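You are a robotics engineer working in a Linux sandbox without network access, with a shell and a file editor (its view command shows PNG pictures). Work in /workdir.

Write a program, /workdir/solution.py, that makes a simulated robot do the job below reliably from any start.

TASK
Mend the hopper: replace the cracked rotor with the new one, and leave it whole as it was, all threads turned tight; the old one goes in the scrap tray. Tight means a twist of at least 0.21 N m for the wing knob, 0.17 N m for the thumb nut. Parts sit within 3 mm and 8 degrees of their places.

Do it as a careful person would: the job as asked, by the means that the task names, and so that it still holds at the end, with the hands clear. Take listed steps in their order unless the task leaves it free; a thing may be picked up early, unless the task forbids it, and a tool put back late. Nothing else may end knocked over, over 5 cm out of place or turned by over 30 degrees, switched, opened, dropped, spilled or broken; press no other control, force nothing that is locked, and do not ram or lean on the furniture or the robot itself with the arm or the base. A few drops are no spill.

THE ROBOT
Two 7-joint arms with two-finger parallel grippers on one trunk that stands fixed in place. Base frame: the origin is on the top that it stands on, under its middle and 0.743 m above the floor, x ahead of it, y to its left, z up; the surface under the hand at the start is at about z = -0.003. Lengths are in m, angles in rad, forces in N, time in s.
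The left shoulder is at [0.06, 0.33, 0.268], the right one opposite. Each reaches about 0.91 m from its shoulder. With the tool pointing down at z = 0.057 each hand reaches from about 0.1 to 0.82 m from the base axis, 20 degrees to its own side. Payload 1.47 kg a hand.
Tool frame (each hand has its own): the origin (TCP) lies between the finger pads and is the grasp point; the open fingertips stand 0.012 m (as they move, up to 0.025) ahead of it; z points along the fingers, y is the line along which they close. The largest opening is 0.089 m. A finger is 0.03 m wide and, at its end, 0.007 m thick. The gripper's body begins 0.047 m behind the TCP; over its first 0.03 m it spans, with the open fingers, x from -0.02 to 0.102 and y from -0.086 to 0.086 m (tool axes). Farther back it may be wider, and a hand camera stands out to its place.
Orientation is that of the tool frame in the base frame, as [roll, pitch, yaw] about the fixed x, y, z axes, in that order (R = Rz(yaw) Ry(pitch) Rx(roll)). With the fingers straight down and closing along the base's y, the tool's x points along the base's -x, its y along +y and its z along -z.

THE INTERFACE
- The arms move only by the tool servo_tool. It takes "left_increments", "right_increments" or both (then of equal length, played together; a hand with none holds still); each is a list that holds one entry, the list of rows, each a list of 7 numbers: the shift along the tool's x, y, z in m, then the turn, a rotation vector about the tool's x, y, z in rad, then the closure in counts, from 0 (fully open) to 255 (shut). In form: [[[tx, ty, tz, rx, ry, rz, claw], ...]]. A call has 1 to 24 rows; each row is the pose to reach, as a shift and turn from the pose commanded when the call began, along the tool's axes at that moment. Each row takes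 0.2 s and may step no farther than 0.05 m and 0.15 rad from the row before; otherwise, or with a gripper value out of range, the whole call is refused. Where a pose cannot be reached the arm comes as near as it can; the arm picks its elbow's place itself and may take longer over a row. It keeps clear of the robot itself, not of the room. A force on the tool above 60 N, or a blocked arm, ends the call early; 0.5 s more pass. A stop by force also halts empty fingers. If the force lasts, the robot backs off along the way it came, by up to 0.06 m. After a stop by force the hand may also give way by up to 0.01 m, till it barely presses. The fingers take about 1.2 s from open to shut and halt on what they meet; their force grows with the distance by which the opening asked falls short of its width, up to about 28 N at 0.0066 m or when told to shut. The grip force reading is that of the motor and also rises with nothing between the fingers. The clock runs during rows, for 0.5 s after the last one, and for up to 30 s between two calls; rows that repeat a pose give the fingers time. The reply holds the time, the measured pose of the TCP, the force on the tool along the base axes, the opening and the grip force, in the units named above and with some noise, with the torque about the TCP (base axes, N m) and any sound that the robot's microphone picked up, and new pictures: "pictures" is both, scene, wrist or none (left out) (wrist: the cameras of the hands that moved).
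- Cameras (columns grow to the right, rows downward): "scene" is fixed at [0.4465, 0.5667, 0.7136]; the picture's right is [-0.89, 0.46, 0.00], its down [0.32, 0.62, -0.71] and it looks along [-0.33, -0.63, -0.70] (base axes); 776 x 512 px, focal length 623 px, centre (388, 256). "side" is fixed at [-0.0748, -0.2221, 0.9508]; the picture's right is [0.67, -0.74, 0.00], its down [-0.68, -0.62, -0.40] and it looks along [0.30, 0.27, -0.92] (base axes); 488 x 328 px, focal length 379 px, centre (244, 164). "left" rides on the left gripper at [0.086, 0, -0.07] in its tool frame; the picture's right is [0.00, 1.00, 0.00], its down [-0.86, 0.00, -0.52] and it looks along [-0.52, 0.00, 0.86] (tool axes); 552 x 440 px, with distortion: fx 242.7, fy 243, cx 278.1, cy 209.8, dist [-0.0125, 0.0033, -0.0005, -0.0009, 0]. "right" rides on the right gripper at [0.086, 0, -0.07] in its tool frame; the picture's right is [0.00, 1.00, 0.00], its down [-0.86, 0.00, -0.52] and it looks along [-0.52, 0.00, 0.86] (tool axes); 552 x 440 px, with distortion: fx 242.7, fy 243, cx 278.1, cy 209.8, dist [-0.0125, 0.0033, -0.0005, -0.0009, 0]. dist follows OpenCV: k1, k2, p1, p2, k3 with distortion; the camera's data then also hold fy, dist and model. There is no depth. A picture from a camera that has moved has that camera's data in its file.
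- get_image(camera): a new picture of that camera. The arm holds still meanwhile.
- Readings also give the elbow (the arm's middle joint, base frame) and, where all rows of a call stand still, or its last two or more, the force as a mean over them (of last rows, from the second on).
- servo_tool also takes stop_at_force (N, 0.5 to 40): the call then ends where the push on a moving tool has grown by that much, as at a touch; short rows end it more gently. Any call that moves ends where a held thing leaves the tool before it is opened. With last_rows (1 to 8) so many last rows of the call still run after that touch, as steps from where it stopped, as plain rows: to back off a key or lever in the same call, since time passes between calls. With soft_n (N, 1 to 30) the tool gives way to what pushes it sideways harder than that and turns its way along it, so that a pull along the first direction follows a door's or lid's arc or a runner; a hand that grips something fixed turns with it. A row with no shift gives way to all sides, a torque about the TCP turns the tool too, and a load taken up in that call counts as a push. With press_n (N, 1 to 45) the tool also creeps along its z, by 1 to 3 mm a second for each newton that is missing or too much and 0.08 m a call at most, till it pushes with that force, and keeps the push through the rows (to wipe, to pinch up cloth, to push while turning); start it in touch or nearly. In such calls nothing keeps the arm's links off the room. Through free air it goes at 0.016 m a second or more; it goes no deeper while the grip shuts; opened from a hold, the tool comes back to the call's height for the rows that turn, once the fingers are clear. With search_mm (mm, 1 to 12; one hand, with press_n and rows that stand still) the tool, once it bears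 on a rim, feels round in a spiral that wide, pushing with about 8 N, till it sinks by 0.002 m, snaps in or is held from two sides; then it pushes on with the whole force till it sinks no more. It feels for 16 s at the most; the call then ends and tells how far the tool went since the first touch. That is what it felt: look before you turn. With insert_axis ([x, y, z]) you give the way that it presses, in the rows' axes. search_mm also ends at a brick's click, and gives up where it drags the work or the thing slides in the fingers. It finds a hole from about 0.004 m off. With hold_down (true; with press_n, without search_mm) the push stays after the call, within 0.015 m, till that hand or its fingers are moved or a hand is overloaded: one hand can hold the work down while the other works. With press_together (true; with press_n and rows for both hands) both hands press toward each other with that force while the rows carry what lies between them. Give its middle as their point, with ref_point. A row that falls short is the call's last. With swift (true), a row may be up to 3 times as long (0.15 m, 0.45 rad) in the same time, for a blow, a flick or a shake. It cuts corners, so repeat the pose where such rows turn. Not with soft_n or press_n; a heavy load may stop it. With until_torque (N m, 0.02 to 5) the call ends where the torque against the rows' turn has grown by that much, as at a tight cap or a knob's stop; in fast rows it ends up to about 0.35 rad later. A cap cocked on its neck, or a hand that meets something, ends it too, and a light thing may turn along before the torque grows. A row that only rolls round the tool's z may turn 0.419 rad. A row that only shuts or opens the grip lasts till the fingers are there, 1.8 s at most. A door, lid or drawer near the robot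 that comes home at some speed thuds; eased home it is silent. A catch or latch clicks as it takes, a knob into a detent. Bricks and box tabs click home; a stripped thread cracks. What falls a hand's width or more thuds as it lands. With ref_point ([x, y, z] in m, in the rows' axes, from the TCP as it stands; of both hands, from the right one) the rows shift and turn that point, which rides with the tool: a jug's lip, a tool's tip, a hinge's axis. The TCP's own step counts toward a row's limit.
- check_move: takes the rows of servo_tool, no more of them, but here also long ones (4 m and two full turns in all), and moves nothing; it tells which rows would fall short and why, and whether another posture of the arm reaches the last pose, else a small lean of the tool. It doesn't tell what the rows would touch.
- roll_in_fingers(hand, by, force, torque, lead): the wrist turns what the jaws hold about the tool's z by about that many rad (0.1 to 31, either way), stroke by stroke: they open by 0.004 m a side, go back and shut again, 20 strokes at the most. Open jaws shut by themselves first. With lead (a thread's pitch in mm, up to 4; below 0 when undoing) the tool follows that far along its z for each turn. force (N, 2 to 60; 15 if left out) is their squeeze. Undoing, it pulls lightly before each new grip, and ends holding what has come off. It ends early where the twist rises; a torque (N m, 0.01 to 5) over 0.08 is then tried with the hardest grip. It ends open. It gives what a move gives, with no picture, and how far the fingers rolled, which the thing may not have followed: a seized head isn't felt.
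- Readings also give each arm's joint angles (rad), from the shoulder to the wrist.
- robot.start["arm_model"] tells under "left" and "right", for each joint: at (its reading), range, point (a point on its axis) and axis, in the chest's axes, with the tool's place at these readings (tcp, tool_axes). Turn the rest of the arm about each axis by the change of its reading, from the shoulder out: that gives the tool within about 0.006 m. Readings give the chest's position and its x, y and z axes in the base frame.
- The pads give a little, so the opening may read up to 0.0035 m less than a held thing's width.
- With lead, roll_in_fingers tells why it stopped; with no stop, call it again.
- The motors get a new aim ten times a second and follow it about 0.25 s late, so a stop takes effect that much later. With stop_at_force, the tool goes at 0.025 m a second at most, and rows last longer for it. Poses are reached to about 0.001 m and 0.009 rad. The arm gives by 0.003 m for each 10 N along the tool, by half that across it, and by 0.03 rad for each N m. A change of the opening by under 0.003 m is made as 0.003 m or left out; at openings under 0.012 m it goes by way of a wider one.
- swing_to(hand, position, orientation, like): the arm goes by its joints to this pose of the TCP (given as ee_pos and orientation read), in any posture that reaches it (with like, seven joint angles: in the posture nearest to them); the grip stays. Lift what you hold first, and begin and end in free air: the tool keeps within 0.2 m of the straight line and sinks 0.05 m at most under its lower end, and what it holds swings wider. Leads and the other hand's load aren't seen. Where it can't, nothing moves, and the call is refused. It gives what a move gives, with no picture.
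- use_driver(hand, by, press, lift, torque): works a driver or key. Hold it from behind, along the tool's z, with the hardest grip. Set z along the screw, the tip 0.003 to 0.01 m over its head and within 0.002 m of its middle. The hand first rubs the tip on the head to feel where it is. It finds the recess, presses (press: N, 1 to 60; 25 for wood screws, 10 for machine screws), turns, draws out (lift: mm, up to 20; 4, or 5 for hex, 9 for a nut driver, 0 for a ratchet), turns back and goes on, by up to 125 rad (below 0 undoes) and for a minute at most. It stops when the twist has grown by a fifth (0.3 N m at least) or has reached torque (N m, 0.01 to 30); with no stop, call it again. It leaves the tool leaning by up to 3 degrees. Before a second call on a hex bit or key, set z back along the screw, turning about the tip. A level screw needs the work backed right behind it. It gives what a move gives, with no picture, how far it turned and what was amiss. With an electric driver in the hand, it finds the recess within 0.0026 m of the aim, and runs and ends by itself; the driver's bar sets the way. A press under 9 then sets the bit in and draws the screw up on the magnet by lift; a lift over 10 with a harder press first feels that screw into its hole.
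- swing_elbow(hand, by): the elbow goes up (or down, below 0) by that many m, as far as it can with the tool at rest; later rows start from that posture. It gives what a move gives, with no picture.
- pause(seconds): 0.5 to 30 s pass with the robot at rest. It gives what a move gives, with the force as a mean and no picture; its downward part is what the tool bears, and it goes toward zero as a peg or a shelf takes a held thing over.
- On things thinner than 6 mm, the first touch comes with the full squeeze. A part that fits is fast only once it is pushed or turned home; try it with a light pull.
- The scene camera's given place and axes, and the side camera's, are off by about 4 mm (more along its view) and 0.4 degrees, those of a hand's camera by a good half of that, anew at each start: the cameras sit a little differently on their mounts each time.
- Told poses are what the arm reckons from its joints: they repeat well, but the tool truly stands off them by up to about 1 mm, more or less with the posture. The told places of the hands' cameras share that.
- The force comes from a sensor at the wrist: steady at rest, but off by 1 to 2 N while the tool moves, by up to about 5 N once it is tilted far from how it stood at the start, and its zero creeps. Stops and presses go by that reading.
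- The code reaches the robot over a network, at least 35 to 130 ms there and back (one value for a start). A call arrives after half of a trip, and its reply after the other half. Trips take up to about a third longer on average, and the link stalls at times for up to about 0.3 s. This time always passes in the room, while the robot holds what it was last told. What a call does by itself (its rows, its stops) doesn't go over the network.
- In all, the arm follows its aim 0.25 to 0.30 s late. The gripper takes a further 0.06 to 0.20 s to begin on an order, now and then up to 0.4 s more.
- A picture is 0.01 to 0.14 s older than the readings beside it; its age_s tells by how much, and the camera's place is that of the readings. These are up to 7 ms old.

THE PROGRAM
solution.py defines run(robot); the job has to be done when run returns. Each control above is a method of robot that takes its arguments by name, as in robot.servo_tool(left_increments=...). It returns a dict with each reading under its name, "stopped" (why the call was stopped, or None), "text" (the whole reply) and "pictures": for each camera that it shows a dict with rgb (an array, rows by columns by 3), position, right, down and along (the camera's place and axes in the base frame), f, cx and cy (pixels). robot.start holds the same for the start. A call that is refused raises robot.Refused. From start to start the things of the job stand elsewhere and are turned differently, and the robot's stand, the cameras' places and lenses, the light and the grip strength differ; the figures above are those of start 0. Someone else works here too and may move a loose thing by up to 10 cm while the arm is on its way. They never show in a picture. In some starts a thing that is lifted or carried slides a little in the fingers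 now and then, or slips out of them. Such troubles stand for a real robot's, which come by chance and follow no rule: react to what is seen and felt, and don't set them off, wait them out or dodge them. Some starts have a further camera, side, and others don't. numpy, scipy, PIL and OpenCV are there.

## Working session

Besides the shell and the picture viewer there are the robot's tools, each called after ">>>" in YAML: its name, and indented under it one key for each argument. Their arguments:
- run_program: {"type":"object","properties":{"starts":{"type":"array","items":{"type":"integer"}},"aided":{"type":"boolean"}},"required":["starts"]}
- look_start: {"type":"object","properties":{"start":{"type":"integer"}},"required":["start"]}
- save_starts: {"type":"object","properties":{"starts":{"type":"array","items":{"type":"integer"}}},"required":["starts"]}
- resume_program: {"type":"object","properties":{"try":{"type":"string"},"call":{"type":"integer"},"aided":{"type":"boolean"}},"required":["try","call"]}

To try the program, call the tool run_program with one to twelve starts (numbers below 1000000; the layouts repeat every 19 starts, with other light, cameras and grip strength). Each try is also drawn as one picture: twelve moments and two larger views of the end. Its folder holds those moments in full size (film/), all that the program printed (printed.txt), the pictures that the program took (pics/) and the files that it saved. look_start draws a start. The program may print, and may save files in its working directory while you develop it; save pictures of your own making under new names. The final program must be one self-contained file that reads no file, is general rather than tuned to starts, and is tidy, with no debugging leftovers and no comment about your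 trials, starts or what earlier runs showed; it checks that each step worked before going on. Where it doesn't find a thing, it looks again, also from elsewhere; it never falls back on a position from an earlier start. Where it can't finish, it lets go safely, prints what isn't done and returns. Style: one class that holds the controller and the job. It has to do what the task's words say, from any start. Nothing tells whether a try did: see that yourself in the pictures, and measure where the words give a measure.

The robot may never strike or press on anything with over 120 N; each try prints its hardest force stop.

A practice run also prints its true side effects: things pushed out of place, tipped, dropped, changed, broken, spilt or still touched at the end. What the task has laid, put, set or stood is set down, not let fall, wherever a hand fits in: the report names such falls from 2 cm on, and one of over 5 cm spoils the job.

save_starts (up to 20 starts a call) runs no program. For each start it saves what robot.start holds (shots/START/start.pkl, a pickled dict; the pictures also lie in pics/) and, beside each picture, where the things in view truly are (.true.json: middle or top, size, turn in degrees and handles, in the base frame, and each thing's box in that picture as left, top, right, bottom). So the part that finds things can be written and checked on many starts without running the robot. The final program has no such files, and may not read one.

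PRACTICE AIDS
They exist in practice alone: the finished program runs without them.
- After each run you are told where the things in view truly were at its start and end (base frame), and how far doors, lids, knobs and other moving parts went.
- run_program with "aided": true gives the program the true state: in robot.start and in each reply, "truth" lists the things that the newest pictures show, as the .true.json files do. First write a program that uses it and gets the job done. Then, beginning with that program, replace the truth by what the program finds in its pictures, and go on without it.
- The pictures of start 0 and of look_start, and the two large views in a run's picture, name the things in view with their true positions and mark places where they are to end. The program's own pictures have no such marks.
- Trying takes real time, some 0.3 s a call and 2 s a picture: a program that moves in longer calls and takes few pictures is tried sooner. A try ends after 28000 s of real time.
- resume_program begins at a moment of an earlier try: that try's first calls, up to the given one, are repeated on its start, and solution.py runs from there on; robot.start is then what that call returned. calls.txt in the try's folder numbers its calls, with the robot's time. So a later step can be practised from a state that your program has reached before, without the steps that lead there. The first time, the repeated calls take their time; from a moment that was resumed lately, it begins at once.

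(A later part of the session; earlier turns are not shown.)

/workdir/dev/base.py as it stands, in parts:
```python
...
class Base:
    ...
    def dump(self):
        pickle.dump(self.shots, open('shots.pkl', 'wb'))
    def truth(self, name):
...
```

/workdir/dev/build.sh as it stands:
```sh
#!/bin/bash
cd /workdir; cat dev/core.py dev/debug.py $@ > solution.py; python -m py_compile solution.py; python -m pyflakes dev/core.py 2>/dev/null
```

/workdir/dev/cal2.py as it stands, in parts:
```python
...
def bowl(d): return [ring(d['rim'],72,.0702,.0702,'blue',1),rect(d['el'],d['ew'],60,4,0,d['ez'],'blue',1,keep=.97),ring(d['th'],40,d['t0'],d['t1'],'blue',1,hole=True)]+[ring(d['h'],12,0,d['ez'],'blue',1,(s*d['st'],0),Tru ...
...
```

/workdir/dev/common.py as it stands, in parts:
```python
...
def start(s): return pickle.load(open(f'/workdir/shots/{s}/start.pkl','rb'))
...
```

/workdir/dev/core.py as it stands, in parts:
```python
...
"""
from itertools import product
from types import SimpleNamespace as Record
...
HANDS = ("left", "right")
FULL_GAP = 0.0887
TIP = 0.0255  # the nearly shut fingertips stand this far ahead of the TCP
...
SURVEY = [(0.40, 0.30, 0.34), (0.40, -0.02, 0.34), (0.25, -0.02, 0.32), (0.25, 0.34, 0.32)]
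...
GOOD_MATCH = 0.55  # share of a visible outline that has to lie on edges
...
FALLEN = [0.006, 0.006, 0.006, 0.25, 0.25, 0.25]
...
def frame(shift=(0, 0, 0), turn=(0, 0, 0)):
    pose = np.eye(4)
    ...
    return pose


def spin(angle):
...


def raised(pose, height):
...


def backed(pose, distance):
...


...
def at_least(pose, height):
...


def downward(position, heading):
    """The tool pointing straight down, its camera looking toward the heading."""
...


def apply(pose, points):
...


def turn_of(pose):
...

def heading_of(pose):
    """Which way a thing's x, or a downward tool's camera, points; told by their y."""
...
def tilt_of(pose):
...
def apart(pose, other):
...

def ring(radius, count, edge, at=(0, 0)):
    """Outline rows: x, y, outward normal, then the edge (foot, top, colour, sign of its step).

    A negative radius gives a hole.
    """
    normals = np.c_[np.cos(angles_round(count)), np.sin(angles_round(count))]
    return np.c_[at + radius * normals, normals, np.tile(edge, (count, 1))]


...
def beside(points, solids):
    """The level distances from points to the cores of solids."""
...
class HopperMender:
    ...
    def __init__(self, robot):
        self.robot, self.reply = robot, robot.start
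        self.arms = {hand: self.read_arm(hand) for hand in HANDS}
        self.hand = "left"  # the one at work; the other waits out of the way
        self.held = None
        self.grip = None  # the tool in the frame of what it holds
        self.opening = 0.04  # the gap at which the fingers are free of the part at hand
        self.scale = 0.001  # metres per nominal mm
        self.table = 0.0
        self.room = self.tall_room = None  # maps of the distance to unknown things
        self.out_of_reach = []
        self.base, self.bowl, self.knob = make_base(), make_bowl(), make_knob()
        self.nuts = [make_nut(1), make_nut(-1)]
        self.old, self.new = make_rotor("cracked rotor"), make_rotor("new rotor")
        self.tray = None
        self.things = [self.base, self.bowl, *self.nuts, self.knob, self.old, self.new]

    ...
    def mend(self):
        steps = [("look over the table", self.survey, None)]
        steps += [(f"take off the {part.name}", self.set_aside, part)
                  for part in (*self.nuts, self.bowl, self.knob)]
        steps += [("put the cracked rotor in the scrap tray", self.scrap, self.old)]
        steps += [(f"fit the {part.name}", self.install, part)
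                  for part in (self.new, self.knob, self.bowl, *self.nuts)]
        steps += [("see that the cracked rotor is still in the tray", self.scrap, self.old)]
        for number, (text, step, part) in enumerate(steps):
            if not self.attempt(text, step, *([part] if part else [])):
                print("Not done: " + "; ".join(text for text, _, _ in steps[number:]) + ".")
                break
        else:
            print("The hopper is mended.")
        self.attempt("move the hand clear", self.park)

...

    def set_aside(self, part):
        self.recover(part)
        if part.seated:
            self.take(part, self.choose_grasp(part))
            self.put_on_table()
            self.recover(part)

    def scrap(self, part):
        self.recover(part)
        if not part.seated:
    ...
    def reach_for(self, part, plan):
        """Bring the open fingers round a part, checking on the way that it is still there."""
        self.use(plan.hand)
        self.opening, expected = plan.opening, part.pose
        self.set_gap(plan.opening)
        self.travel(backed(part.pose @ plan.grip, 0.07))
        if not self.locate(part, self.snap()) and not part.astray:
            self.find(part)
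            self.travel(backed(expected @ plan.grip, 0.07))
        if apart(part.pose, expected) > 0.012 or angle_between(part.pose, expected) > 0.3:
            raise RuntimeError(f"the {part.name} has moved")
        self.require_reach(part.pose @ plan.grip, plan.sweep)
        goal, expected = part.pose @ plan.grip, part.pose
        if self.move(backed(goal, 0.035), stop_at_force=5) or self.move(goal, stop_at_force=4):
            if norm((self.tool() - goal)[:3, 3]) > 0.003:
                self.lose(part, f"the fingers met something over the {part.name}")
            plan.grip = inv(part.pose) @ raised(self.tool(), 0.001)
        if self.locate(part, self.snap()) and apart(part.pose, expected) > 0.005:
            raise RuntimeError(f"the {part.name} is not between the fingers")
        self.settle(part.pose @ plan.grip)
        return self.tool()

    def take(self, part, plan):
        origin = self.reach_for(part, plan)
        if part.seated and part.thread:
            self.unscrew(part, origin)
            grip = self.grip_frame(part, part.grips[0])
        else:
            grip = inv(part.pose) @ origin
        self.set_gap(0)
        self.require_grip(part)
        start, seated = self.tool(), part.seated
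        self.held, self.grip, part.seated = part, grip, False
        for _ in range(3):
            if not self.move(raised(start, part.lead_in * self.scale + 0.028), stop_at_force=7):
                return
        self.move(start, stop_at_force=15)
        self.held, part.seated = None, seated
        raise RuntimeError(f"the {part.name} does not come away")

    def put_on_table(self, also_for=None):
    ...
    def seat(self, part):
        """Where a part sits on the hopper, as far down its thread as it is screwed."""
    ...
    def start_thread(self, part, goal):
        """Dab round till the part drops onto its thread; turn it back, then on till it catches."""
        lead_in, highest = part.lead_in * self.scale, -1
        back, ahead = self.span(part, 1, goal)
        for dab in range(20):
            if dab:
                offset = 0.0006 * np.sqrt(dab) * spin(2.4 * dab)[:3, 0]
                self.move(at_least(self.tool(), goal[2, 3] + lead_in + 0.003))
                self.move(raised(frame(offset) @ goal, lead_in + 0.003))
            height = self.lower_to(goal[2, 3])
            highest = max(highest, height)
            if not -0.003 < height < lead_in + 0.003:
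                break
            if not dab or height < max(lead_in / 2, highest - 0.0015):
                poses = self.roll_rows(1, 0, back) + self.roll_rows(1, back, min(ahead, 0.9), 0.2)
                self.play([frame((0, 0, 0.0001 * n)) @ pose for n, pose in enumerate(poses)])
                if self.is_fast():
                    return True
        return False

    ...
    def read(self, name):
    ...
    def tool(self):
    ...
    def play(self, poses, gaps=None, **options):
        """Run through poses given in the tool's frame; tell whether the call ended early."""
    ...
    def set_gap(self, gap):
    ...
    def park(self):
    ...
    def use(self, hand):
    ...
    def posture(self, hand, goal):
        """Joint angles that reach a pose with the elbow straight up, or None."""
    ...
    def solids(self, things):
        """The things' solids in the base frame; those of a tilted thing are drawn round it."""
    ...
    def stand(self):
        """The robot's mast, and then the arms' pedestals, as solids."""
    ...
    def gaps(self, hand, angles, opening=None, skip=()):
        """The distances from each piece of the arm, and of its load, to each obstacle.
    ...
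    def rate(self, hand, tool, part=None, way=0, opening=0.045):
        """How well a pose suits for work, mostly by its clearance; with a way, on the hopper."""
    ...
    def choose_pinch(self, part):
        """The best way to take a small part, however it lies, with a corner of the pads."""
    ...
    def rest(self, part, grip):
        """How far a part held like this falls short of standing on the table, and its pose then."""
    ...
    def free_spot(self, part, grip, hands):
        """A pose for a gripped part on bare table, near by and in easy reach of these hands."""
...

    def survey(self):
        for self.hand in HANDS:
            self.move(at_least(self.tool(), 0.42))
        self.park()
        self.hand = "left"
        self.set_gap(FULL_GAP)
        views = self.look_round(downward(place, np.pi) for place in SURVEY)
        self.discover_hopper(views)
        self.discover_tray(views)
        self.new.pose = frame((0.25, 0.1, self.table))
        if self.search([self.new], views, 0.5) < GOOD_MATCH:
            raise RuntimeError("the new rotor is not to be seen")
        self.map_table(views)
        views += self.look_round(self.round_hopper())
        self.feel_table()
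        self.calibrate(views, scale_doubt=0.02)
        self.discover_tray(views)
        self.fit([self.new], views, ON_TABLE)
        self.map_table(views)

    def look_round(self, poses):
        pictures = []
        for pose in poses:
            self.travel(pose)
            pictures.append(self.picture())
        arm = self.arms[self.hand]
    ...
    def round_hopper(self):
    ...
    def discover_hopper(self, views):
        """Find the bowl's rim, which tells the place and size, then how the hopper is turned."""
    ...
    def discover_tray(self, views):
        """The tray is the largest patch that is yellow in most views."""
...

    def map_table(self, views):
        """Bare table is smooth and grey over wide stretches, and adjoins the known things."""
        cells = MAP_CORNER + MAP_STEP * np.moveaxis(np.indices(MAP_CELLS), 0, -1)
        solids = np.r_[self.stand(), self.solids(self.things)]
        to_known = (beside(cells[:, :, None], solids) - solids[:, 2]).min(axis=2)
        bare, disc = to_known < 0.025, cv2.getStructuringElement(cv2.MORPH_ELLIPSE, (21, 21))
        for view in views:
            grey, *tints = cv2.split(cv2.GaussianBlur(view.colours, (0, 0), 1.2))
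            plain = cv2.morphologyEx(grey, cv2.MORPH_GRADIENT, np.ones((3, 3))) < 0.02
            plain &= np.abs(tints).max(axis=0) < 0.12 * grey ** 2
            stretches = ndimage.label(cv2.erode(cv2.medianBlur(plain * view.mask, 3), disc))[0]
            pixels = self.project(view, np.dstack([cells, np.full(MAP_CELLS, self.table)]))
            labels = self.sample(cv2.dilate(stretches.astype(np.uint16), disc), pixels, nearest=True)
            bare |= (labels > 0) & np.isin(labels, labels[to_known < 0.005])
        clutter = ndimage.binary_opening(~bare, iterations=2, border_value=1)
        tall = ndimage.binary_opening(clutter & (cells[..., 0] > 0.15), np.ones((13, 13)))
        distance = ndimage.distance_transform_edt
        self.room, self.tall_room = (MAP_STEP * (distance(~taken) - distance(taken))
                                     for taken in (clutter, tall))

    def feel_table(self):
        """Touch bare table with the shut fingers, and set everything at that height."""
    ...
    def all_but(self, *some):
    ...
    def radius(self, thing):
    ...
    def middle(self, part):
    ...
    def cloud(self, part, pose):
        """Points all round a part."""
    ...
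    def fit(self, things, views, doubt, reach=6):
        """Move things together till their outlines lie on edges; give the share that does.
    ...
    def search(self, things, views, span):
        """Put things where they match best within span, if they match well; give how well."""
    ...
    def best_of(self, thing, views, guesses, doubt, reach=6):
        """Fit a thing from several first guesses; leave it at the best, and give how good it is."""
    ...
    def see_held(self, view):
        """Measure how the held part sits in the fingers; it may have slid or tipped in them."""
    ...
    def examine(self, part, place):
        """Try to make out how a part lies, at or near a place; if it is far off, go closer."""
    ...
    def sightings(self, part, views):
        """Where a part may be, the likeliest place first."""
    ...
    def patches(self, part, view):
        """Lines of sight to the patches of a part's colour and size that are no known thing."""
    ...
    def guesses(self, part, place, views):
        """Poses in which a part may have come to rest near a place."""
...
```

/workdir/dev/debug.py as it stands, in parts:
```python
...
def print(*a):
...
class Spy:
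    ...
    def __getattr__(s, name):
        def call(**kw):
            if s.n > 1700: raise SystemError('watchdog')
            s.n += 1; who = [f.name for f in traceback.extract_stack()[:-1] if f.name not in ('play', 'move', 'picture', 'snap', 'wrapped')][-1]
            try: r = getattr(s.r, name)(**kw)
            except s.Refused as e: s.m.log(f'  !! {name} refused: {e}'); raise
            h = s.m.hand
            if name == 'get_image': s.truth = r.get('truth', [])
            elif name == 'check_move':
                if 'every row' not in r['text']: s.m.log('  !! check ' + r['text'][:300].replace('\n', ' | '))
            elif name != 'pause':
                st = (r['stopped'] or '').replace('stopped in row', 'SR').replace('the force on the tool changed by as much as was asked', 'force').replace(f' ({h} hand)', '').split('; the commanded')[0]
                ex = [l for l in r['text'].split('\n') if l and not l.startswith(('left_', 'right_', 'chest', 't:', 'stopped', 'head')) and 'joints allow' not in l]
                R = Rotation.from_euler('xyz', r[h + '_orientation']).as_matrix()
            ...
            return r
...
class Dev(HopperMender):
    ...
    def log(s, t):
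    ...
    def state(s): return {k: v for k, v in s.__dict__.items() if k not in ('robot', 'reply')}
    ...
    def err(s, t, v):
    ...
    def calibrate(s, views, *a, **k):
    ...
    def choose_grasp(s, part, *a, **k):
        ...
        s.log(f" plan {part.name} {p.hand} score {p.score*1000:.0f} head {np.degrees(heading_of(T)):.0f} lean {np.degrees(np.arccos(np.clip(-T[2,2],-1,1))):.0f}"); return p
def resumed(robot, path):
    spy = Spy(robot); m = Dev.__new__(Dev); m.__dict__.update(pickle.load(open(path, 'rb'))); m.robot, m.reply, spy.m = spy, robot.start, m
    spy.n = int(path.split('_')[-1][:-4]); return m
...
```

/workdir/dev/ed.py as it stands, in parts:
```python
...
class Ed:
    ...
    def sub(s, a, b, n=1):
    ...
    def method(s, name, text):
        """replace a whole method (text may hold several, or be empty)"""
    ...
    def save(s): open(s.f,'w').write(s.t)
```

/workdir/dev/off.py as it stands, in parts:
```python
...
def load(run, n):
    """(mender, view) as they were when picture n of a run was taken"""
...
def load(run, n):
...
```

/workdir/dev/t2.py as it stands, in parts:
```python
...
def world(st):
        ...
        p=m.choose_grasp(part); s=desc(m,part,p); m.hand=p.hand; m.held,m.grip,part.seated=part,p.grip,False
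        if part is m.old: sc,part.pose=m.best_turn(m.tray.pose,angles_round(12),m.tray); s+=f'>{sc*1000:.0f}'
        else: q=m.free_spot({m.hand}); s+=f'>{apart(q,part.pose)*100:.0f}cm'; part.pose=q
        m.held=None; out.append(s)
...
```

View /tmp/m.png

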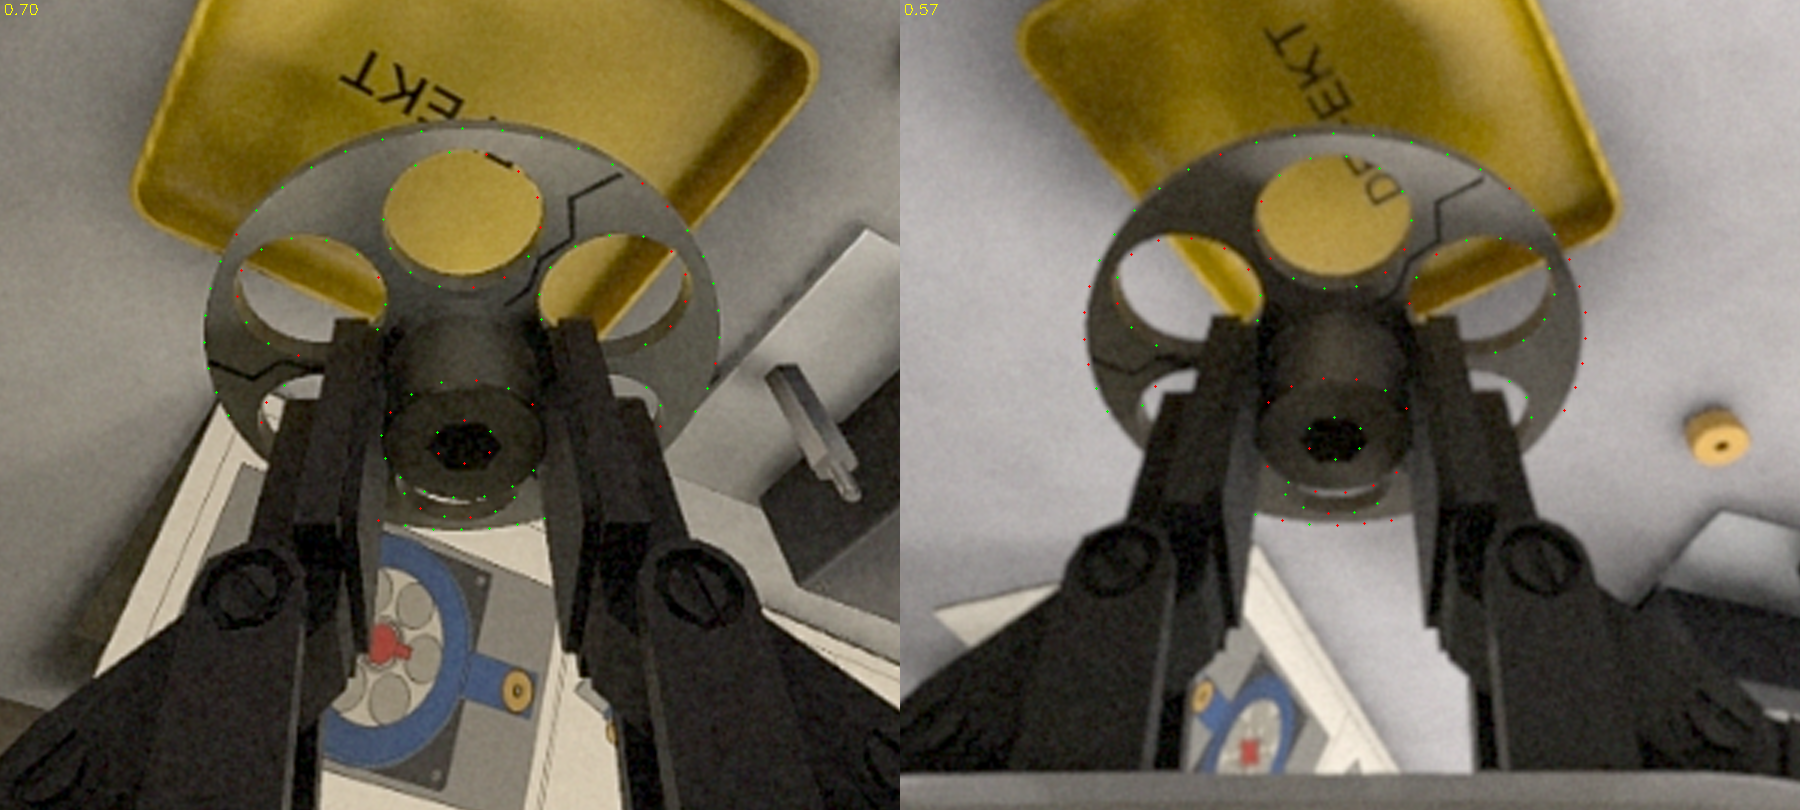

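```bash
cd /workdir/dev && cat > /tmp/e3.py <<'EOF'
from ed import Ed
e = Ed()
e.sub('''            slides = [frame(view.tool[:3, :3] @ (x, 0, z))
                      for x in (0, 0.005, -0.005, 0.01, -0.01) for z in (0, 0.007)]
''','''            pads = backed(view.tool, 0.006 - TIP)
            tilts = (0, 0.2, -0.2, 0.4, -0.4) if quality < FAIR_MATCH else (0,)
            slides = [pads @ frame((x, 0, z), (0, tilt, 0)) @ inv(pads) for tilt in tilts
                      for x in (0, 0.005, -0.005, 0.01, -0.01) for z in (0, 0.007)]
''')
e.sub('''        if quality >= GOOD_MATCH:
            self.grip = inv''','''        if quality >= FAIR_MATCH:
            self.grip = inv''')
e.sub('GOOD_MATCH = 0.55  # share of a visible outline that has to lie on edges','FAIR_MATCH, GOOD_MATCH = 0.45, 0.55  # shares of a visible outline that lie on edges')
e.sub('there = quality > 0.35 and','there = quality >= FAIR_MATCH and')
e.sub('''            if not guesses or self.best_of(part, views, guesses, FALLEN, 10) < 0.45:
''','''            if not guesses or self.best_of(part, views, guesses, FALLEN, 10) < FAIR_MATCH:
''')
e.sub('''            results.append((self.fit([thing], views, doubt, reach), thing.pose))''',
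'''            quality = self.fit([thing], views, doubt, reach)
            results.append((quality * self.plausible(thing), thing.pose))''')
e.method('plausible','''
    def plausible(self, thing):
        """A thing is neither sunk in the table nor where its twin is known to be."""
        twins = [other for other in self.all_but(thing) if other.pose is not None
                 and np.array_equal(other.outline, thing.outline)]
        return (self.cloud(thing, thing.pose)[:, 2].min() > self.table - 0.004
                and all(norm((twin.pose - thing.pose)[:3, 3]) > self.radius(thing) for twin in twins))
''')
e.sub('''np.arange(0.006, 0.1, 0.002), []''','''np.arange(0, 0.1, 0.002), []''')
e.sub('''            support = np.exp(-4 * misses ** 2).sum(axis=1) - levels
            places.append((support.max(), points[support.argmax()]))''',
'''            support = np.exp(-4 * misses ** 2).sum(axis=1) - abs(levels - 0.01)
            if levels[support.argmax()] > 0.003:  # else it is a print
                places.append((support.max(), points[support.argmax()]))''')
e.save()
EOF
./py /tmp/e3.py; grep -n "plausible" core.py core_025.py; grep -n "new rotor" ../runs/025_start14/log.txt | head -5 | cut -c1-170; cat > /tmp/a.py <<'EOF'
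from off import *
m,v=load('025_start7',31); t=time.time(); m.see_held(v); print(np.degrees(tilt_of(m.held.pose)), m.middle(m.held), [(t['centre'],t['tilt']) for t in v.truth if t['name']=='rotor'], time.time()-t)
m,v=load('025_start14',10); print(m.new.pose[:3,3], m.old.pose[:3,3],[(t['centre'],t['tilt']) for t in truth(14) if t['name']=='rotor'])
m,_=load('025_start15',14); V=[load('025_start15',n)[1] for n in (14,15)]; p=m.nuts[1] if not m.nuts[1].seated and apart(m.nuts[1].pose,V[0].tool)<.03 else m.nuts[0]; p.astray=True
t=time.time(); print(m.sightings(p,V), m.sightings(p,V[:1])); g=m.guesses(p,None,V); print(m.best_of(p,V,g,FALLEN,10), m.middle(p), np.degrees(tilt_of(p.pose)), time.time()-t)
print([round(m.best_of(p,V,g[i:i+12],FALLEN,10),2) for i in (0,12,24,36)], [(t['centre'],t['tilt']) for t in V[0].truth if t['name']=='thumb nut'])
EOF
./py /tmp/a.py
```

```text
core.py:1326:        best = self.fit(things, views, ON_TABLE) * self.plausible(things[0])
core.py:1334:                if quality > best and self.plausible(things[0]):
core.py:1344:    def plausible(self, thing):
core.py:1382:            results.append((quality * self.plausible(thing), thing.pose))
core.py:1530:                    found.append((score * self.plausible(part), part.pose))
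core_025.py:1147:                if quality > best and self.plausible(things[0]):
core_025.py:1157:    def plausible(self, thing):
265:== fit the new rotor (call 301)
266: plan new rotor left score -20 head 33 lean 0
267: plan new rotor left score -19 head 33 lean 0
271: v29 locate !! FAILED new rotor err [15.0,-371.4,-0.8] 9.6d tilt 0/0 moved 0.0 q[0.12, 0.09, 0.06, 0.11, 0.06, 0.05]
275: v30 locate !! FAILED new rotor err [15.0,-371.4,-0.8] 9.6d tilt 0/0 moved 0.0 q[0.24, 0.08, 0.12, 0.08, 0.04, 0.12]
15.380955577056062 [0.20653366 0.53619968 0.0471173 ] [([0.2, 0.539, 0.05], 18)] 3.3729546070098877
[ 0.24999496  0.11064795 -0.0085    ] [0.26632644 0.12959201 0.04280002] [([0.235, 0.482, 0.004], 0)]
[array([0.12626536, 0.08261566, 0.01      ]), array([0.12641569, 0.08284871, 0.01      ]), array([ 0.08493569, -0.08093412,  0.01      ]), array([ 0.08493579, -0.11737961,  0.01      ]), array([ 0.28156601, -0.12690062,  0.01      ])] [array([ 0.08493569, -0.08093412,  0.01      ]), array([ 0.08493579, -0.11737961,  0.01      ]), array([0.12641569, 0.08284871, 0.01      ])]
0.9431818181818182 [0.12585231 0.08273176 0.01183345] 179.1214823361327 1.075261116027832
[np.float64(0.77), np.float64(0.8), np.float64(0.69), np.float64(0.94)] [([0.341, -0.04, 0.007], 0), ([0.126, 0.083, 0.014], 180)]
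```

```bash
cd /workdir/dev && cat > /tmp/e4.py <<'EOF'
from ed import Ed
e = Ed()
e.sub("all(norm((twin.pose - thing.pose)[:3, 3]) > self.radius(thing) for twin in twins)","all(apart(twin.pose, thing.pose) > 1.8 * self.radius(thing) for twin in twins)")
e.method('lookouts','''
    def lookouts(self, thing, hand):
        """Wide views, first round where a thing last was."""
        for heading, place in product((np.pi, 1, -1), [(*thing.pose[:2, 3], 0.24), *SURVEY]):
            poses = [frame((more, 0, 0)) @ downward(place, heading + turn)
                     for more in (0, 0.06, -0.06) for turn in (0, 0.5, -0.5)]
            pose = next((pose for pose in poses if self.rate(hand, pose) > 0.005), None)
            if pose is not None:
                self.use(hand)
                yield from self.look_round([pose])
''')
e.sub('for view in self.lookouts(thing)):','for view in self.lookouts(thing, self.hand)):')
e.method('track_down','''
    def track_down(self, part):
        tried = []
        for place in self.leads(part):
            if len(tried) < 8 and all(norm(place - other) > 0.04 for other in tried):
                tried.append(place)
                if self.examine(part, place):
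                    return
        raise RuntimeError(f"the {part.name} is not to be seen")

    def leads(self, part):
        """Where a stray part last was, then wherever it seems to show in wide views."""
        last, views = part.pose, []
        yield self.middle(part)
        for hand in HANDS:
            for view in self.lookouts(part, hand):
                views.append(view)
                if part.lumps:
                    yield from self.sightings(part, views)
                    continue
                part.pose = frame((*view.tool[:2, 3], self.table))
                if self.search([part], [view], 0.25) >= GOOD_MATCH:
                    yield self.middle(part)
                part.pose = last
        yield from self.sightings(part, views, least=1)
''')
e.method('sightings','''
    def sightings(self, part, views, least=2):
        """Places over the table where lines of sight to a part's colour meet, the best first."""
        rays = np.array([ray for view in views for ray in self.patches(part, view)]).reshape(-1, 6)
        eyes, ways, levels, places = rays[:, :3], rays[:, 3:], np.arange(0, 0.1, 0.002), []
        for eye, way in zip(eyes, ways):
            points = eye + np.outer((self.table + levels - eye[2]) / way[2], way)
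            misses = norm(np.cross(points[:, None] - eyes, ways), axis=2) / self.radius(part)
            support = np.exp(-4 * misses ** 2).sum(axis=1) - abs(levels - 0.01)
            if support.max() > least - 0.6 and levels[support.argmax()] > 0.003:
                places.append((support.max(), points[support.argmax()]))
        return [place for _, place in sorted(places, key=lambda place: -place[0])]
''')
e.sub('self.sightings(part, views)[:1]','self.sightings(part, views)[:2]')
e.sub('FALLEN, 10) < FAIR_MATCH','FALLEN, 10) < GOOD_MATCH')
e.save()
EOF
./py /tmp/e4.py; sed -i 's/m.best_turn(m.tray.pose,angles_round(12),m.tray)/m.best_turn(raised(m.tray.pose,.004),angles_round(12),m.grip)/; s/m.free_spot({m.hand})/m.free_spot(part,m.grip,{m.hand})/' t2.py; ./py t2.py
```

```text
0 L29>36cm L27>15cm L29>42cm L29>37cm L29>28 | L29(29) L26(27) L29(29) L26(29) L27(27) 1s
1 L29>8cm L27>12cm L29>42cm L29>13cm L30>27 | L30(30) L25(28) L29(29) L26(29) L26(27) 1s
2 L29>7cm R2B>12cm L30>41cm L30>14cm L30>26 | L25/14(30) L25(28) L30(30) L25(29) R2(2) 1s
3 L28>7cm L30>12cm L30>34cm L28>13cm L30>27 | L25/14(30) L26(30) L30(30) L25(29) L26(30) 1s
4 L-1B>12cm L28>9cm L30>44cm L30>13cm L30>26 | L30(30) L26(28) L30(30) L-0(-1) L25(28) 1s
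5 L29>11cm R2B>19cm L30>20cm L29>17cm L30>25 | L22/14(30) L25(30) L30(30) L27(29) R2(2) 2s
6 L29>16cm L19>14cm L30>45cm L30>20cm L30>25 | L30(30) L27(28) L30(30) L27(29) L19(19) 1s
7 L29>9cm L28>8cm L29>37cm L29>13cm L30>24 | R-27(30) RESTAGE L12/26 L27(28) L30(29) L26(29) L25(28) 2s
8 L29>17cm L28>8cm L29>40cm L29>24cm L30>26 | R-36/14(30) RESTAGE L3/26 L27(28) L30(29) L27(29) L25(28) 2s
9 L-9>12cm R11>12cm L30>45cm L29>13cm L30>24 | L30(30) L26(30) L30(30) L-9(-9) R7(11) 2s
10 L29>12cm L28>8cm L29>46cm L29>13cm L30>29 | L25/14(30) L27(28) L30(29) L26(29) L25(28) 1s
11 L20B>12cm L28>13cm L30>37cm L30>12cm L30>27 | L30(30) L26(28) L30(30) L20(20) L24(28) 1s
12 L28>7cm L29>13cm L30>38cm L28>20cm L30>26 | L25/14(30) L26(30) L30(30) L25(28) L27(30) 1s
13 L22>12cm R-3B>13cm L30>38cm L29>12cm L30>26 | L30(30) L23(23) L30(30) L23(22) R-3(-3) 1s
14 L29>12cm L28>22cm L29>24cm L27>22cm L30>24 | L30(30) L24(30) L29(29) L26(29) L27(28) 1s
15 L19B>13cm L22>12cm L30>36cm L30>14cm L30>25 | R-9(30) RESTAGE L14/26 L26(28) L30(30) L18(18) L22(22) 2s
16 L22B>19cm L30>9cm L30>28cm L30>12cm L30>23 | L25/14(30) L25(28) L30(30) L22(22) L27(30) 1s
17 L29>26cm L28>7cm L29>43cm L29>22cm L29>28 | L25/14(29) L27(28) L29(29) L27(29) L24(28) 1s
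18 L1>10cm R11>8cm L30>38cm L28>40cm L30>27 | L24/14(30) L27(30) L30(30) L2(1) R4(11) 2s
```

```bash
cd /workdir/dev && cat > t7.py <<'EOF'
from t2 import *
rng=np.random.default_rng(0)
for st in range(0,19):
    m=world(st); out=[]; t0=time.time()
    part=m.nuts[0] if st%3 else m.knob
    if part is m.knob: m.bowl.seated=False; m.bowl.pose=frame((1,1,0))
    part.seated=False; part.astray=True
    for tilt in (0,.76 if part is not m.knob else np.pi/2,np.pi/2,np.pi):
        while 1:
            xy=m.seat(m.nuts[0])[:2,3]+rng.normal(0,.05,2); S=np.r_[m.stand(),m.solids(m.all_but(part))]
            d=beside(xy[None,None],S)[0]-S[:,2]; on=d[7]<-.005
            d[7]=1 if on else d[7]
            if d.min()>m.radius(part): break
        P=spin(rng.uniform(0,7))@frame(turn=(tilt,0,0)); part.pose=frame((*xy,m.table+on*6.8*m.scale-m.cloud(part,P)[:,2].min()))@frame((*-apply(P,np.array([0,0,part.middle*m.scale]))[:2],0))@P
        p=m.choose_pinch(part); T=part.pose@p.grip; f,R=m.rest(part,p.grip); T2=R@p.grip
        lean=lambda T: np.degrees(np.arctan2(T[2,0],-T[2,2])); a=m.posture(p.hand,T); m.hand=p.hand
        spot=m.free_spot(part,p.grip,{p.hand})
        out.append(f"{np.degrees(tilt):.0f}{'p' if on else ''}: {p.hand[0]} c{m.gaps(p.hand,a,p.opening,[part]).min()*1000 if a is not None else -99:.0f} w{p.opening*1000:.0f} L{lean(T):.0f}>{lean(T2):.0f} t{np.degrees(tilt_of(R)):.0f} d{m.cloud(part,R)[:,2].min()*1000:.0f} s{m.rate(p.hand,spot@p.grip,part)*1000:.0f}")
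    print(st,part.name[0],' | '.join(out),f'{time.time()-t0:.0f}s')
EOF
./py t7.py
```

```text
0 w 0p: l c6 w31 L-0>-0 t0 d0 s23 | 90: l c7 w50 L-17>73 t0 d15 s7 | 90p: l c-5 w31 L17>-0 t90 d0 s23 | 180p: l c19 w50 L-0>74 t106 d0 s12 3s
1 t 0p: l c-9 w36 L74>74 t0 d-0 s8 | 44: l c6 w36 L-0>44 t0 d0 s19 | 90p: l c7 w27 L52>-0 t90 d0 s29 | 180p: l c1 w36 L-0>74 t106 d0 s13 6s
2 t 0p: l c-5 w33 L63>63 t0 d0 s14 | 44: l c16 w33 L-0>44 t0 d0 s19 | 90: l c1 w33 L63>-14 t13 d0 s23 | 180: l c8 w33 L74>-20 t85 d1 s24 8s
3 w 0: l c24 w53 L34>34 t0 d-0 s24 | 90: l c25 w53 L-0>74 t16 d-0 s10 | 90: l c12 w53 L-0>74 t16 d-0 s10 | 180: l c23 w33 L-0>74 t106 d0 s18 5s
4 t 0p: l c-3 w35 L52>52 t0 d0 s18 | 44: l c-27 w35 L17>61 t0 d0 s14 | 90: r c0 w35 L-0>-6 t84 d1 s6 | 180: l c8 w35 L63>-23 t94 d0 s21 6s
5 t 0: l c17 w36 L-0>-0 t0 d0 s25 | 44: l c3 w36 L34>-9 t1 d1 s24 | 90: l c4 w36 L63>-17 t10 d0 s23 | 180p: r c6 w36 L74>-23 t83 d0 s4 6s
6 w 0p: l c4 w33 L17>17 t0 d0 s26 | 90: l c9 w53 L-0>74 t16 d0 s13 | 90: l c-3 w32 L34>-0 t90 d0 s29 | 180: l c8 w33 L-17>74 t88 d4 s6 3s
7 t 0: l c26 w36 L-17>-17 t0 d0 s24 | 44: l c24 w36 L34>78 t0 d0 s-3 | 90p: l c8 w27 L-0>-0 t90 d0 s25 | 180: l c2 w36 L74>-23 t83 d0 s21 6s
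8 t 0p: r c1 w35 L52>52 t0 d0 s0 | 44p: l c-3 w35 L-17>-32 t29 d-0 s23 | 90p: l c-11 w26 L52>-0 t90 d0 s29 | 180: l c-4 w35 L-17>74 t88 d13 s6 6s
9 w 0p: l c17 w32 L52>52 t0 d0 s18 | 90: l c19 w52 L52>-20 t18 d-0 s23 | 90: l c19 w52 L-0>74 t16 d0 s11 | 180: l c13 w52 L-0>74 t106 d-0 s10 5s
10 t 0: l c10 w33 L-17>-17 t0 d0 s26 | 44: l c-43 w33 L74>31 t0 d0 s24 | 90: l c8 w33 L52>-14 t24 d0 s23 | 180: l c6 w33 L-0>74 t106 d0 s13 7s
11 t 0: l c19 w34 L52>52 t0 d0 s18 | 44: l c9 w34 L17>-9 t18 d1 s24 | 90: l c-6 w34 L74>-14 t1 d0 s24 | 180: l c-3 w34 L74>-20 t85 d0 s23 6s
12 w 0: l c21 w31 L-0>-0 t0 d0 s25 | 90: l c8 w50 L17>74 t33 d0 s10 | 90: l c26 w50 L-0>74 t16 d-0 s10 | 180: l c16 w50 L52>-20 t108 d1 s23 4s
13 t 0: l c20 w34 L-0>-0 t0 d0 s25 | 44p: l c-19 w34 L-0>-3 t41 d0 s24 | 90: l c14 w34 L17>74 t33 d0 s8 | 180: l c11 w34 L52>-23 t106 d0 s22 7s
14 t 0: l c14 w34 L-0>-0 t0 d0 s24 | 44: l c7 w34 L34>78 t0 d0 s-3 | 90: l c9 w34 L52>74 t67 d0 s10 | 180p: l c14 w34 L63>-20 t97 d0 s23 6s
15 w 0: l c22 w31 L34>34 t0 d0 s24 | 90: l c-3 w50 L-17>-32 t76 d0 s25 | 90: l c-4 w50 L-0>-32 t58 d6 s20 | 180: l c-9 w31 L34>-32 t114 d-0 s24 3s
16 t 0: l c11 w33 L-0>-0 t0 d0 s25 | 44: l c10 w33 L34>-9 t1 d1 s24 | 90p: l c-7 w25 L-0>-0 t90 d0 s25 | 180: l c6 w33 L-0>74 t106 d0 s13 6s
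17 t 0p: l c16 w36 L-0>-0 t0 d0 s25 | 44: l c-3 w36 L17>-9 t18 d1 s24 | 90: l c18 w27 L-0>-0 t90 d-0 s25 | 180p: l c4 w36 L-0>74 t106 d0 s15 6s
18 w 0p: l c6 w33 L34>34 t0 d0 s23 | 90: l c1 w54 L63>-20 t7 d0 s22 | 90: l c24 w54 L34>74 t50 d0 s12 | 180: l c21 w54 L-0>74 t106 d0 s10 4s
```

```bash
cd /workdir/dev && cat > /tmp/e5.py <<'EOF'
from ed import Ed
e = Ed()
e.method('set_aside', '''
    def set_aside(self, part):
        self.recover(part, can_wait=True)
        if part.seated:
            self.take(part, self.choose_grasp(part))
            self.put_on_table()
        for thing in self.things:
            self.recover(thing, can_wait=True)
''')
e.method('recover', '''
    def recover(self, part, can_wait=False):
        """If a part has gone astray, find it and stand it upright, if need be in stages."""
        for _ in range(6):
            if part.astray:
                self.track_down(part)
            if not part.astray:
                return
            plan = self.choose_pinch(part) if part.lumps else self.choose_grasp(part)
            if plan.score < -0.01 and can_wait and self.bowl.seated:
                return
            self.take(part, plan)
            self.put_on_table()
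        raise RuntimeError(f"the {part.name} does not stay upright")
''')
e.sub('''        self.use(plan.hand)
''','''        if plan.score < -0.07:
            raise RuntimeError(f"neither hand gets at the {part.name}")
        self.use(plan.hand)
''')
e.sub('''stop_at_force=7):
                return
''','''stop_at_force=7):
                return
            if self.tool()[2, 3] < start[2, 3] + 0.005:
                break
''')
e.method('survey','''
    def survey(self):
        """Find everything, each time afresh and from slightly other places."""
        self.room, self.table, self.arms["left"].mount = None, 0.0, frame()
        for thing in self.things:
            thing.pose, thing.seated, thing.astray = None, False, False
        for hand in HANDS:
            self.hand = hand
            self.move(at_least(self.tool(), 0.42))
        self.park()
        self.hand, offset = "left", spiral(next(self.surveys), 0.025)
        self.set_gap(FULL_GAP)
        views = self.look_round(offset @ downward(place, np.pi) for place in SURVEY)
        self.discover_hopper(views)
        self.discover_tray(views)
        self.discover_rotor(views)
        self.map_table(views)
        views += self.look_round(self.round_hopper())
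        self.feel_table()
        self.calibrate(views, scale_doubt=0.02)
        self.discover_tray(views)
        self.discover_rotor(views)
        self.map_table(views)
        self.recover(self.new)
''')
e.sub('''    def map_table(self, views):''','''    def discover_rotor(self, views):
        if self.new.pose is None:
            self.new.pose = frame((0.25, 0.1, self.table))
        self.new.astray = self.search([self.new], views, 0.5) < GOOD_MATCH

    def map_table(self, views):''')
e.sub('''        self.out_of_reach = []
''','''        self.out_of_reach, self.surveys = [], count()
''')
e.sub('from itertools import product','from itertools import count, product')
e.sub('''def ring(radius, count, edge, at=(0, 0)):''','''def spiral(number, spacing):
    """A level shift; in turn they cover the surroundings evenly, from the middle outward."""
    return frame(spacing * np.sqrt(number) * spin(2.4 * number)[:3, 0])


def ring(radius, count, edge, at=(0, 0)):''')
e.sub('''                offset = 0.0006 * np.sqrt(dab) * spin(2.4 * dab)[:3, 0]
''','')
e.sub('raised(frame(offset) @ goal, lead_in + 0.003)','raised(spiral(dab, 0.0006) @ goal, lead_in + 0.003)')
e.sub('from itertools import count, product','import itertools\nfrom itertools import product')
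e.sub('[], count()','[], 0'); e.sub('import itertools\n','')
e.sub('''spiral(next(self.surveys), 0.025)
''','''spiral(self.surveys, 0.025)
        self.surveys += 1
''')
e.save()
e = Ed('/workdir/dev/debug.py')
e.sub('''def resumed(''','''    def choose_pinch(s, part):
        p = super().choose_pinch(part); T = part.pose @ p.grip; f, R = s.rest(part, p.grip); lean = lambda T: np.degrees(np.arctan2(T[2, 0], -T[2, 2]))
        s.log(f" pinch {part.name} {p.hand} score {p.score*1000:.0f} head {np.degrees(heading_of(T)):.0f} lean {lean(T):.0f}>{lean(R @ p.grip):.0f} tilt {np.degrees(tilt_of(R)):.0f} w{p.opening*1000:.0f}"); return p
    def develop(s, v): s.robot.last = v; return super().develop(v)
    def examine(s, part, place):
        s.qs = []; n = s.nview; t = time.process_time(); ok = super().examine(part, place)
        s.log(f" v{n+1}-{s.nview} examine {(place*1000).round()} {'' if ok else 'NOT '}{s.err(part, s.robot.last)} q{max(s.qs[-10:] or [0])} seated {int(part.seated)} astray {int(part.astray)} {time.process_time()-t:.0f}s"); return ok
    def track_down(s, part):
        pickle.dump(s.state(), open(f'state_{s.robot.n}.pkl', 'wb')); s.log(f' track {s.robot.n}'); return super().track_down(part)
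def resumed(''')
e.sub('s.n > 1700','s.n > 2500')
e.save()
EOF
./py /tmp/e5.py; cat > drop.py <<'EOF'
class Dev(Dev):
    """lets parts fall at random moments"""
    def attempt(s, text, step, *a):
        rng = np.random.default_rng(int(abs(s.robot.start['left_ee_pos'][0]) * 1e4) + s.robot.n)
        odds = {'thumb nut': 0.6, 'wing knob': 0.6, 'bowl': 0.3}.get(a[0].name, 0.5) if a else 0
        s.drop = Record(n=rng.integers(0, 4), share=rng.uniform(0.3, 1), tilt=rng.uniform(-0.14, 0.14, 2), kick=rng.uniform(-0.012, 0.012, 2)) if rng.uniform() < odds else None
        return super().attempt(text, step, *a)
    def move(s, goal, *a, **k):
        d = getattr(s, 'drop', None)
        if d and s.held and 'stop_at_force' not in k:
            d.n -= 1
            if d.n < 0 or goal[2, 3] < s.tool()[2, 3] - 0.005:
                s.drop = None; way = inv(s.tool()) @ goal
                super().move(s.tool() @ frame(d.share * way[:3, 3], d.share * turn_of(way)), *a, **k)
                s.log(f'DROP {s.held.name} at {(s.held.pose[:3, 3] * 1000).round()}'); f = 1 if s.held.lumps else 0.4
                s.play([frame((*d.kick * f * i / 2, 0), (*d.tilt * f * i * 0.7, 0)) for i in (1, 2)], gaps=s.read('finger_gap') + 0.02)
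                s.play([frame()] * 3); s.set_gap(0)
        return super().move(goal, *a, **k)
EOF
./build.sh dev/drop.py
```

```text
(no output)
```

>>> run_program:
  starts: [14,15,9,16]
  aided: true

```text
start 14: the program ran to its end; ended at 1022 s after 553 calls; force stops 0; side effects: none; picture: runs/026_start14/film.png
truly, at the start (base frame, m): hopper base middle [0.267, 0.129, 0.034], turned -5.0 degrees; rotor middle [0.235, 0.482, 0.004], turned 173.0 degrees; hopper bowl middle [0.267, 0.129, 0.08], turned -5.0 degrees; wing knob middle [0.267, 0.129, 0.078], turned -5.0 degrees; thumb nut middle [0.169, 0.138, 0.054], turned -5.0 degrees; thumb nut middle [0.365, 0.12, 0.054], turned -5.0 degrees; cracked rotor middle [0.267, 0.129, 0.055], turned -5.0 degrees; scrap tray top [0.289, -0.11, -0.004], turned -84.0 degrees; leaflet middle [0.556, 0.304, 0.117], turned -87.0 degrees; scrap tray middle [0.289, -0.11, 0.003], turned -84.0 degrees; oil can middle [0.557, 0.71, 0.088], turned -64.0 degrees; insulating tape middle [0.63, -0.258, 0.002], turned -84.0 degrees
truly, at the end (base frame, m): hopper base middle [0.267, 0.129, 0.034], turned -6.0 degrees; rotor middle [0.235, 0.482, 0.004], turned 173.0 degrees; hopper bowl middle [0.444, 0.031, 0.028], turned 0.0 degrees; wing knob middle [0.345, 0.346, 0.002], turned 178.0 degrees; thumb nut middle [0.321, 0.3, -0.001], turned 79.0 degrees; thumb nut middle [0.361, 0.24, -0.001], turned -130.0 degrees; cracked rotor middle [0.267, 0.129, 0.055], turned -5.0 degrees; scrap tray top [0.289, -0.11, -0.004], turned -84.0 degrees
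Not done: take off the wing knob; put the cracked

start 15: the program ran to its end; ended at 1266 s after 754 calls; force stops 0; side effects: none; picture: runs/026_start15/film.png
truly, at the start (base frame, m): hopper base middle [0.242, 0.071, 0.041], turned -169.0 degrees; rotor middle [0.192, 0.329, 0.012], turned -25.0 degrees; hopper bowl middle [0.242, 0.071, 0.086], turned -169.0 degrees; wing knob middle [0.242, 0.071, 0.084], turned -169.0 degrees; thumb nut middle [0.337, 0.089, 0.061], turned -169.0 degrees; thumb nut middle [0.147, 0.052, 0.061], turned -169.0 degrees; cracked rotor middle [0.242, 0.071, 0.062], turned -169.0 degrees; scrap tray top [0.204, -0.185, 0.004], turned -96.0 degrees; leaflet middle [0.514, 0.048, 0.126], turned -88.0 degrees; scrap tray middle [0.204, -0.185, 0.011], turned -96.0 degrees; insulating tape middle [0.508, -0.398, 0.009], turned -96.0 degrees
truly, at the end (base frame, m): hopper base middle [0.242, 0.071, 0.041], turned -169.0 degrees; rotor middle [0.242, 0.071, 0.062], turned -49.0 degrees; hopper bowl middle [0.38, 0.401, 0.036], turned -120.0 degrees; wing knob middle [0.394, -0.016, 0.01], turned -117.0 degrees; thumb nut middle [0.298, 0.201, 0.007], turned -154.0 degrees; thumb nut middle [0.222, -0.061, 0.007], turned -138.0 degrees; cracked rotor middle [0.203, -0.185, 0.016], turned -156.0 degrees; scrap tray top [0.204, -0.185, 0.004], turned -96.0 degrees
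Not done: fit the wing knob; fit the bowl; fit the

start 9: the program ran to its end; ended at 1699 s after 1066 calls; force stops 0; side effects: none; picture: runs/026_start9/film.png
truly, at the start (base frame, m): hopper base middle [0.178, 0.117, 0.041], turned -106.0 degrees; rotor middle [0.298, 0.368, 0.01], turned 105.0 degrees; hopper bowl middle [0.178, 0.117, 0.088], turned -106.0 degrees; wing knob middle [0.178, 0.117, 0.086], turned -106.0 degrees; thumb nut middle [0.206, 0.215, 0.062], turned -106.0 degrees; thumb nut middle [0.149, 0.019, 0.062], turned -106.0 degrees; cracked rotor middle [0.178, 0.117, 0.063], turned -106.0 degrees; scrap tray top [0.243, -0.182, 0.002], turned -93.0 degrees; leaflet middle [0.557, -0.027, 0.14], turned -95.0 degrees; scrap tray middle [0.243, -0.182, 0.009], turned -93.0 degrees; fifty cent tube middle [0.318, 1.013, 0.057], turned -88.0 degrees
truly, at the end (base frame, m): hopper base middle [0.178, 0.117, 0.041], turned -106.0 degrees; rotor middle [0.178, 0.117, 0.063], turned 73.0 degrees; hopper bowl middle [0.501, 0.38, 0.035], turned -60.0 degrees; wing knob middle [0.316, 0.106, 0.019], turned -62.0 degrees; thumb nut middle [0.322, 0.181, 0.005], turned -37.0 degrees; thumb nut middle [0.24, -0.059, 0.005], turned -165.0 degrees; cracked rotor middle [0.243, -0.183, 0.014], turned -94.0 degrees; scrap tray top [0.243, -0.182, 0.002], turned -93.0 degrees
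Not done: fit the wing knob; fit the bowl; fit the

start 16: the program ran to its end; ended at 1479 s after 939 calls; force stops 0; side effects: none; picture: runs/026_start16/film.png
truly, at the start (base frame, m): hopper base middle [0.329, -0.041, 0.036], turned -28.0 degrees; rotor middle [0.169, 0.186, 0.007], turned -4.0 degrees; hopper bowl middle [0.329, -0.041, 0.08], turned -28.0 degrees; wing knob middle [0.329, -0.041, 0.078], turned -28.0 degrees; thumb nut middle [0.246, 0.004, 0.056], turned -28.0 degrees; thumb nut middle [0.413, -0.086, 0.056], turned -28.0 degrees; cracked rotor middle [0.329, -0.041, 0.056], turned -28.0 degrees; scrap tray top [0.289, -0.23, 0.0], turned -95.0 degrees; leaflet middle [0.601, 0.109, 0.125], turned -100.0 degrees; scrap tray middle [0.289, -0.23, 0.007], turned -95.0 degrees; insulating tape middle [0.598, -0.436, 0.005], turned -95.0 degrees
truly, at the end (base frame, m): hopper base middle [0.329, -0.041, 0.036], turned -28.0 degrees; rotor middle [0.169, 0.186, 0.007], turned -4.0 degrees; hopper bowl middle [0.329, -0.041, 0.08], turned -28.0 degrees; wing knob middle [0.329, -0.041, 0.078], turned -28.0 degrees; thumb nut middle [0.246, 0.004, 0.056], turned -28.0 degrees; thumb nut middle [0.69, -0.151, 0.005], turned -119.0 degrees; cracked rotor middle [0.329, -0.041, 0.056], turned -28.0 degrees; scrap tray top [0.289, -0.23, 0.0], turned -95.0 degrees
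Not done: take off the thumb nut; take off the thu
```

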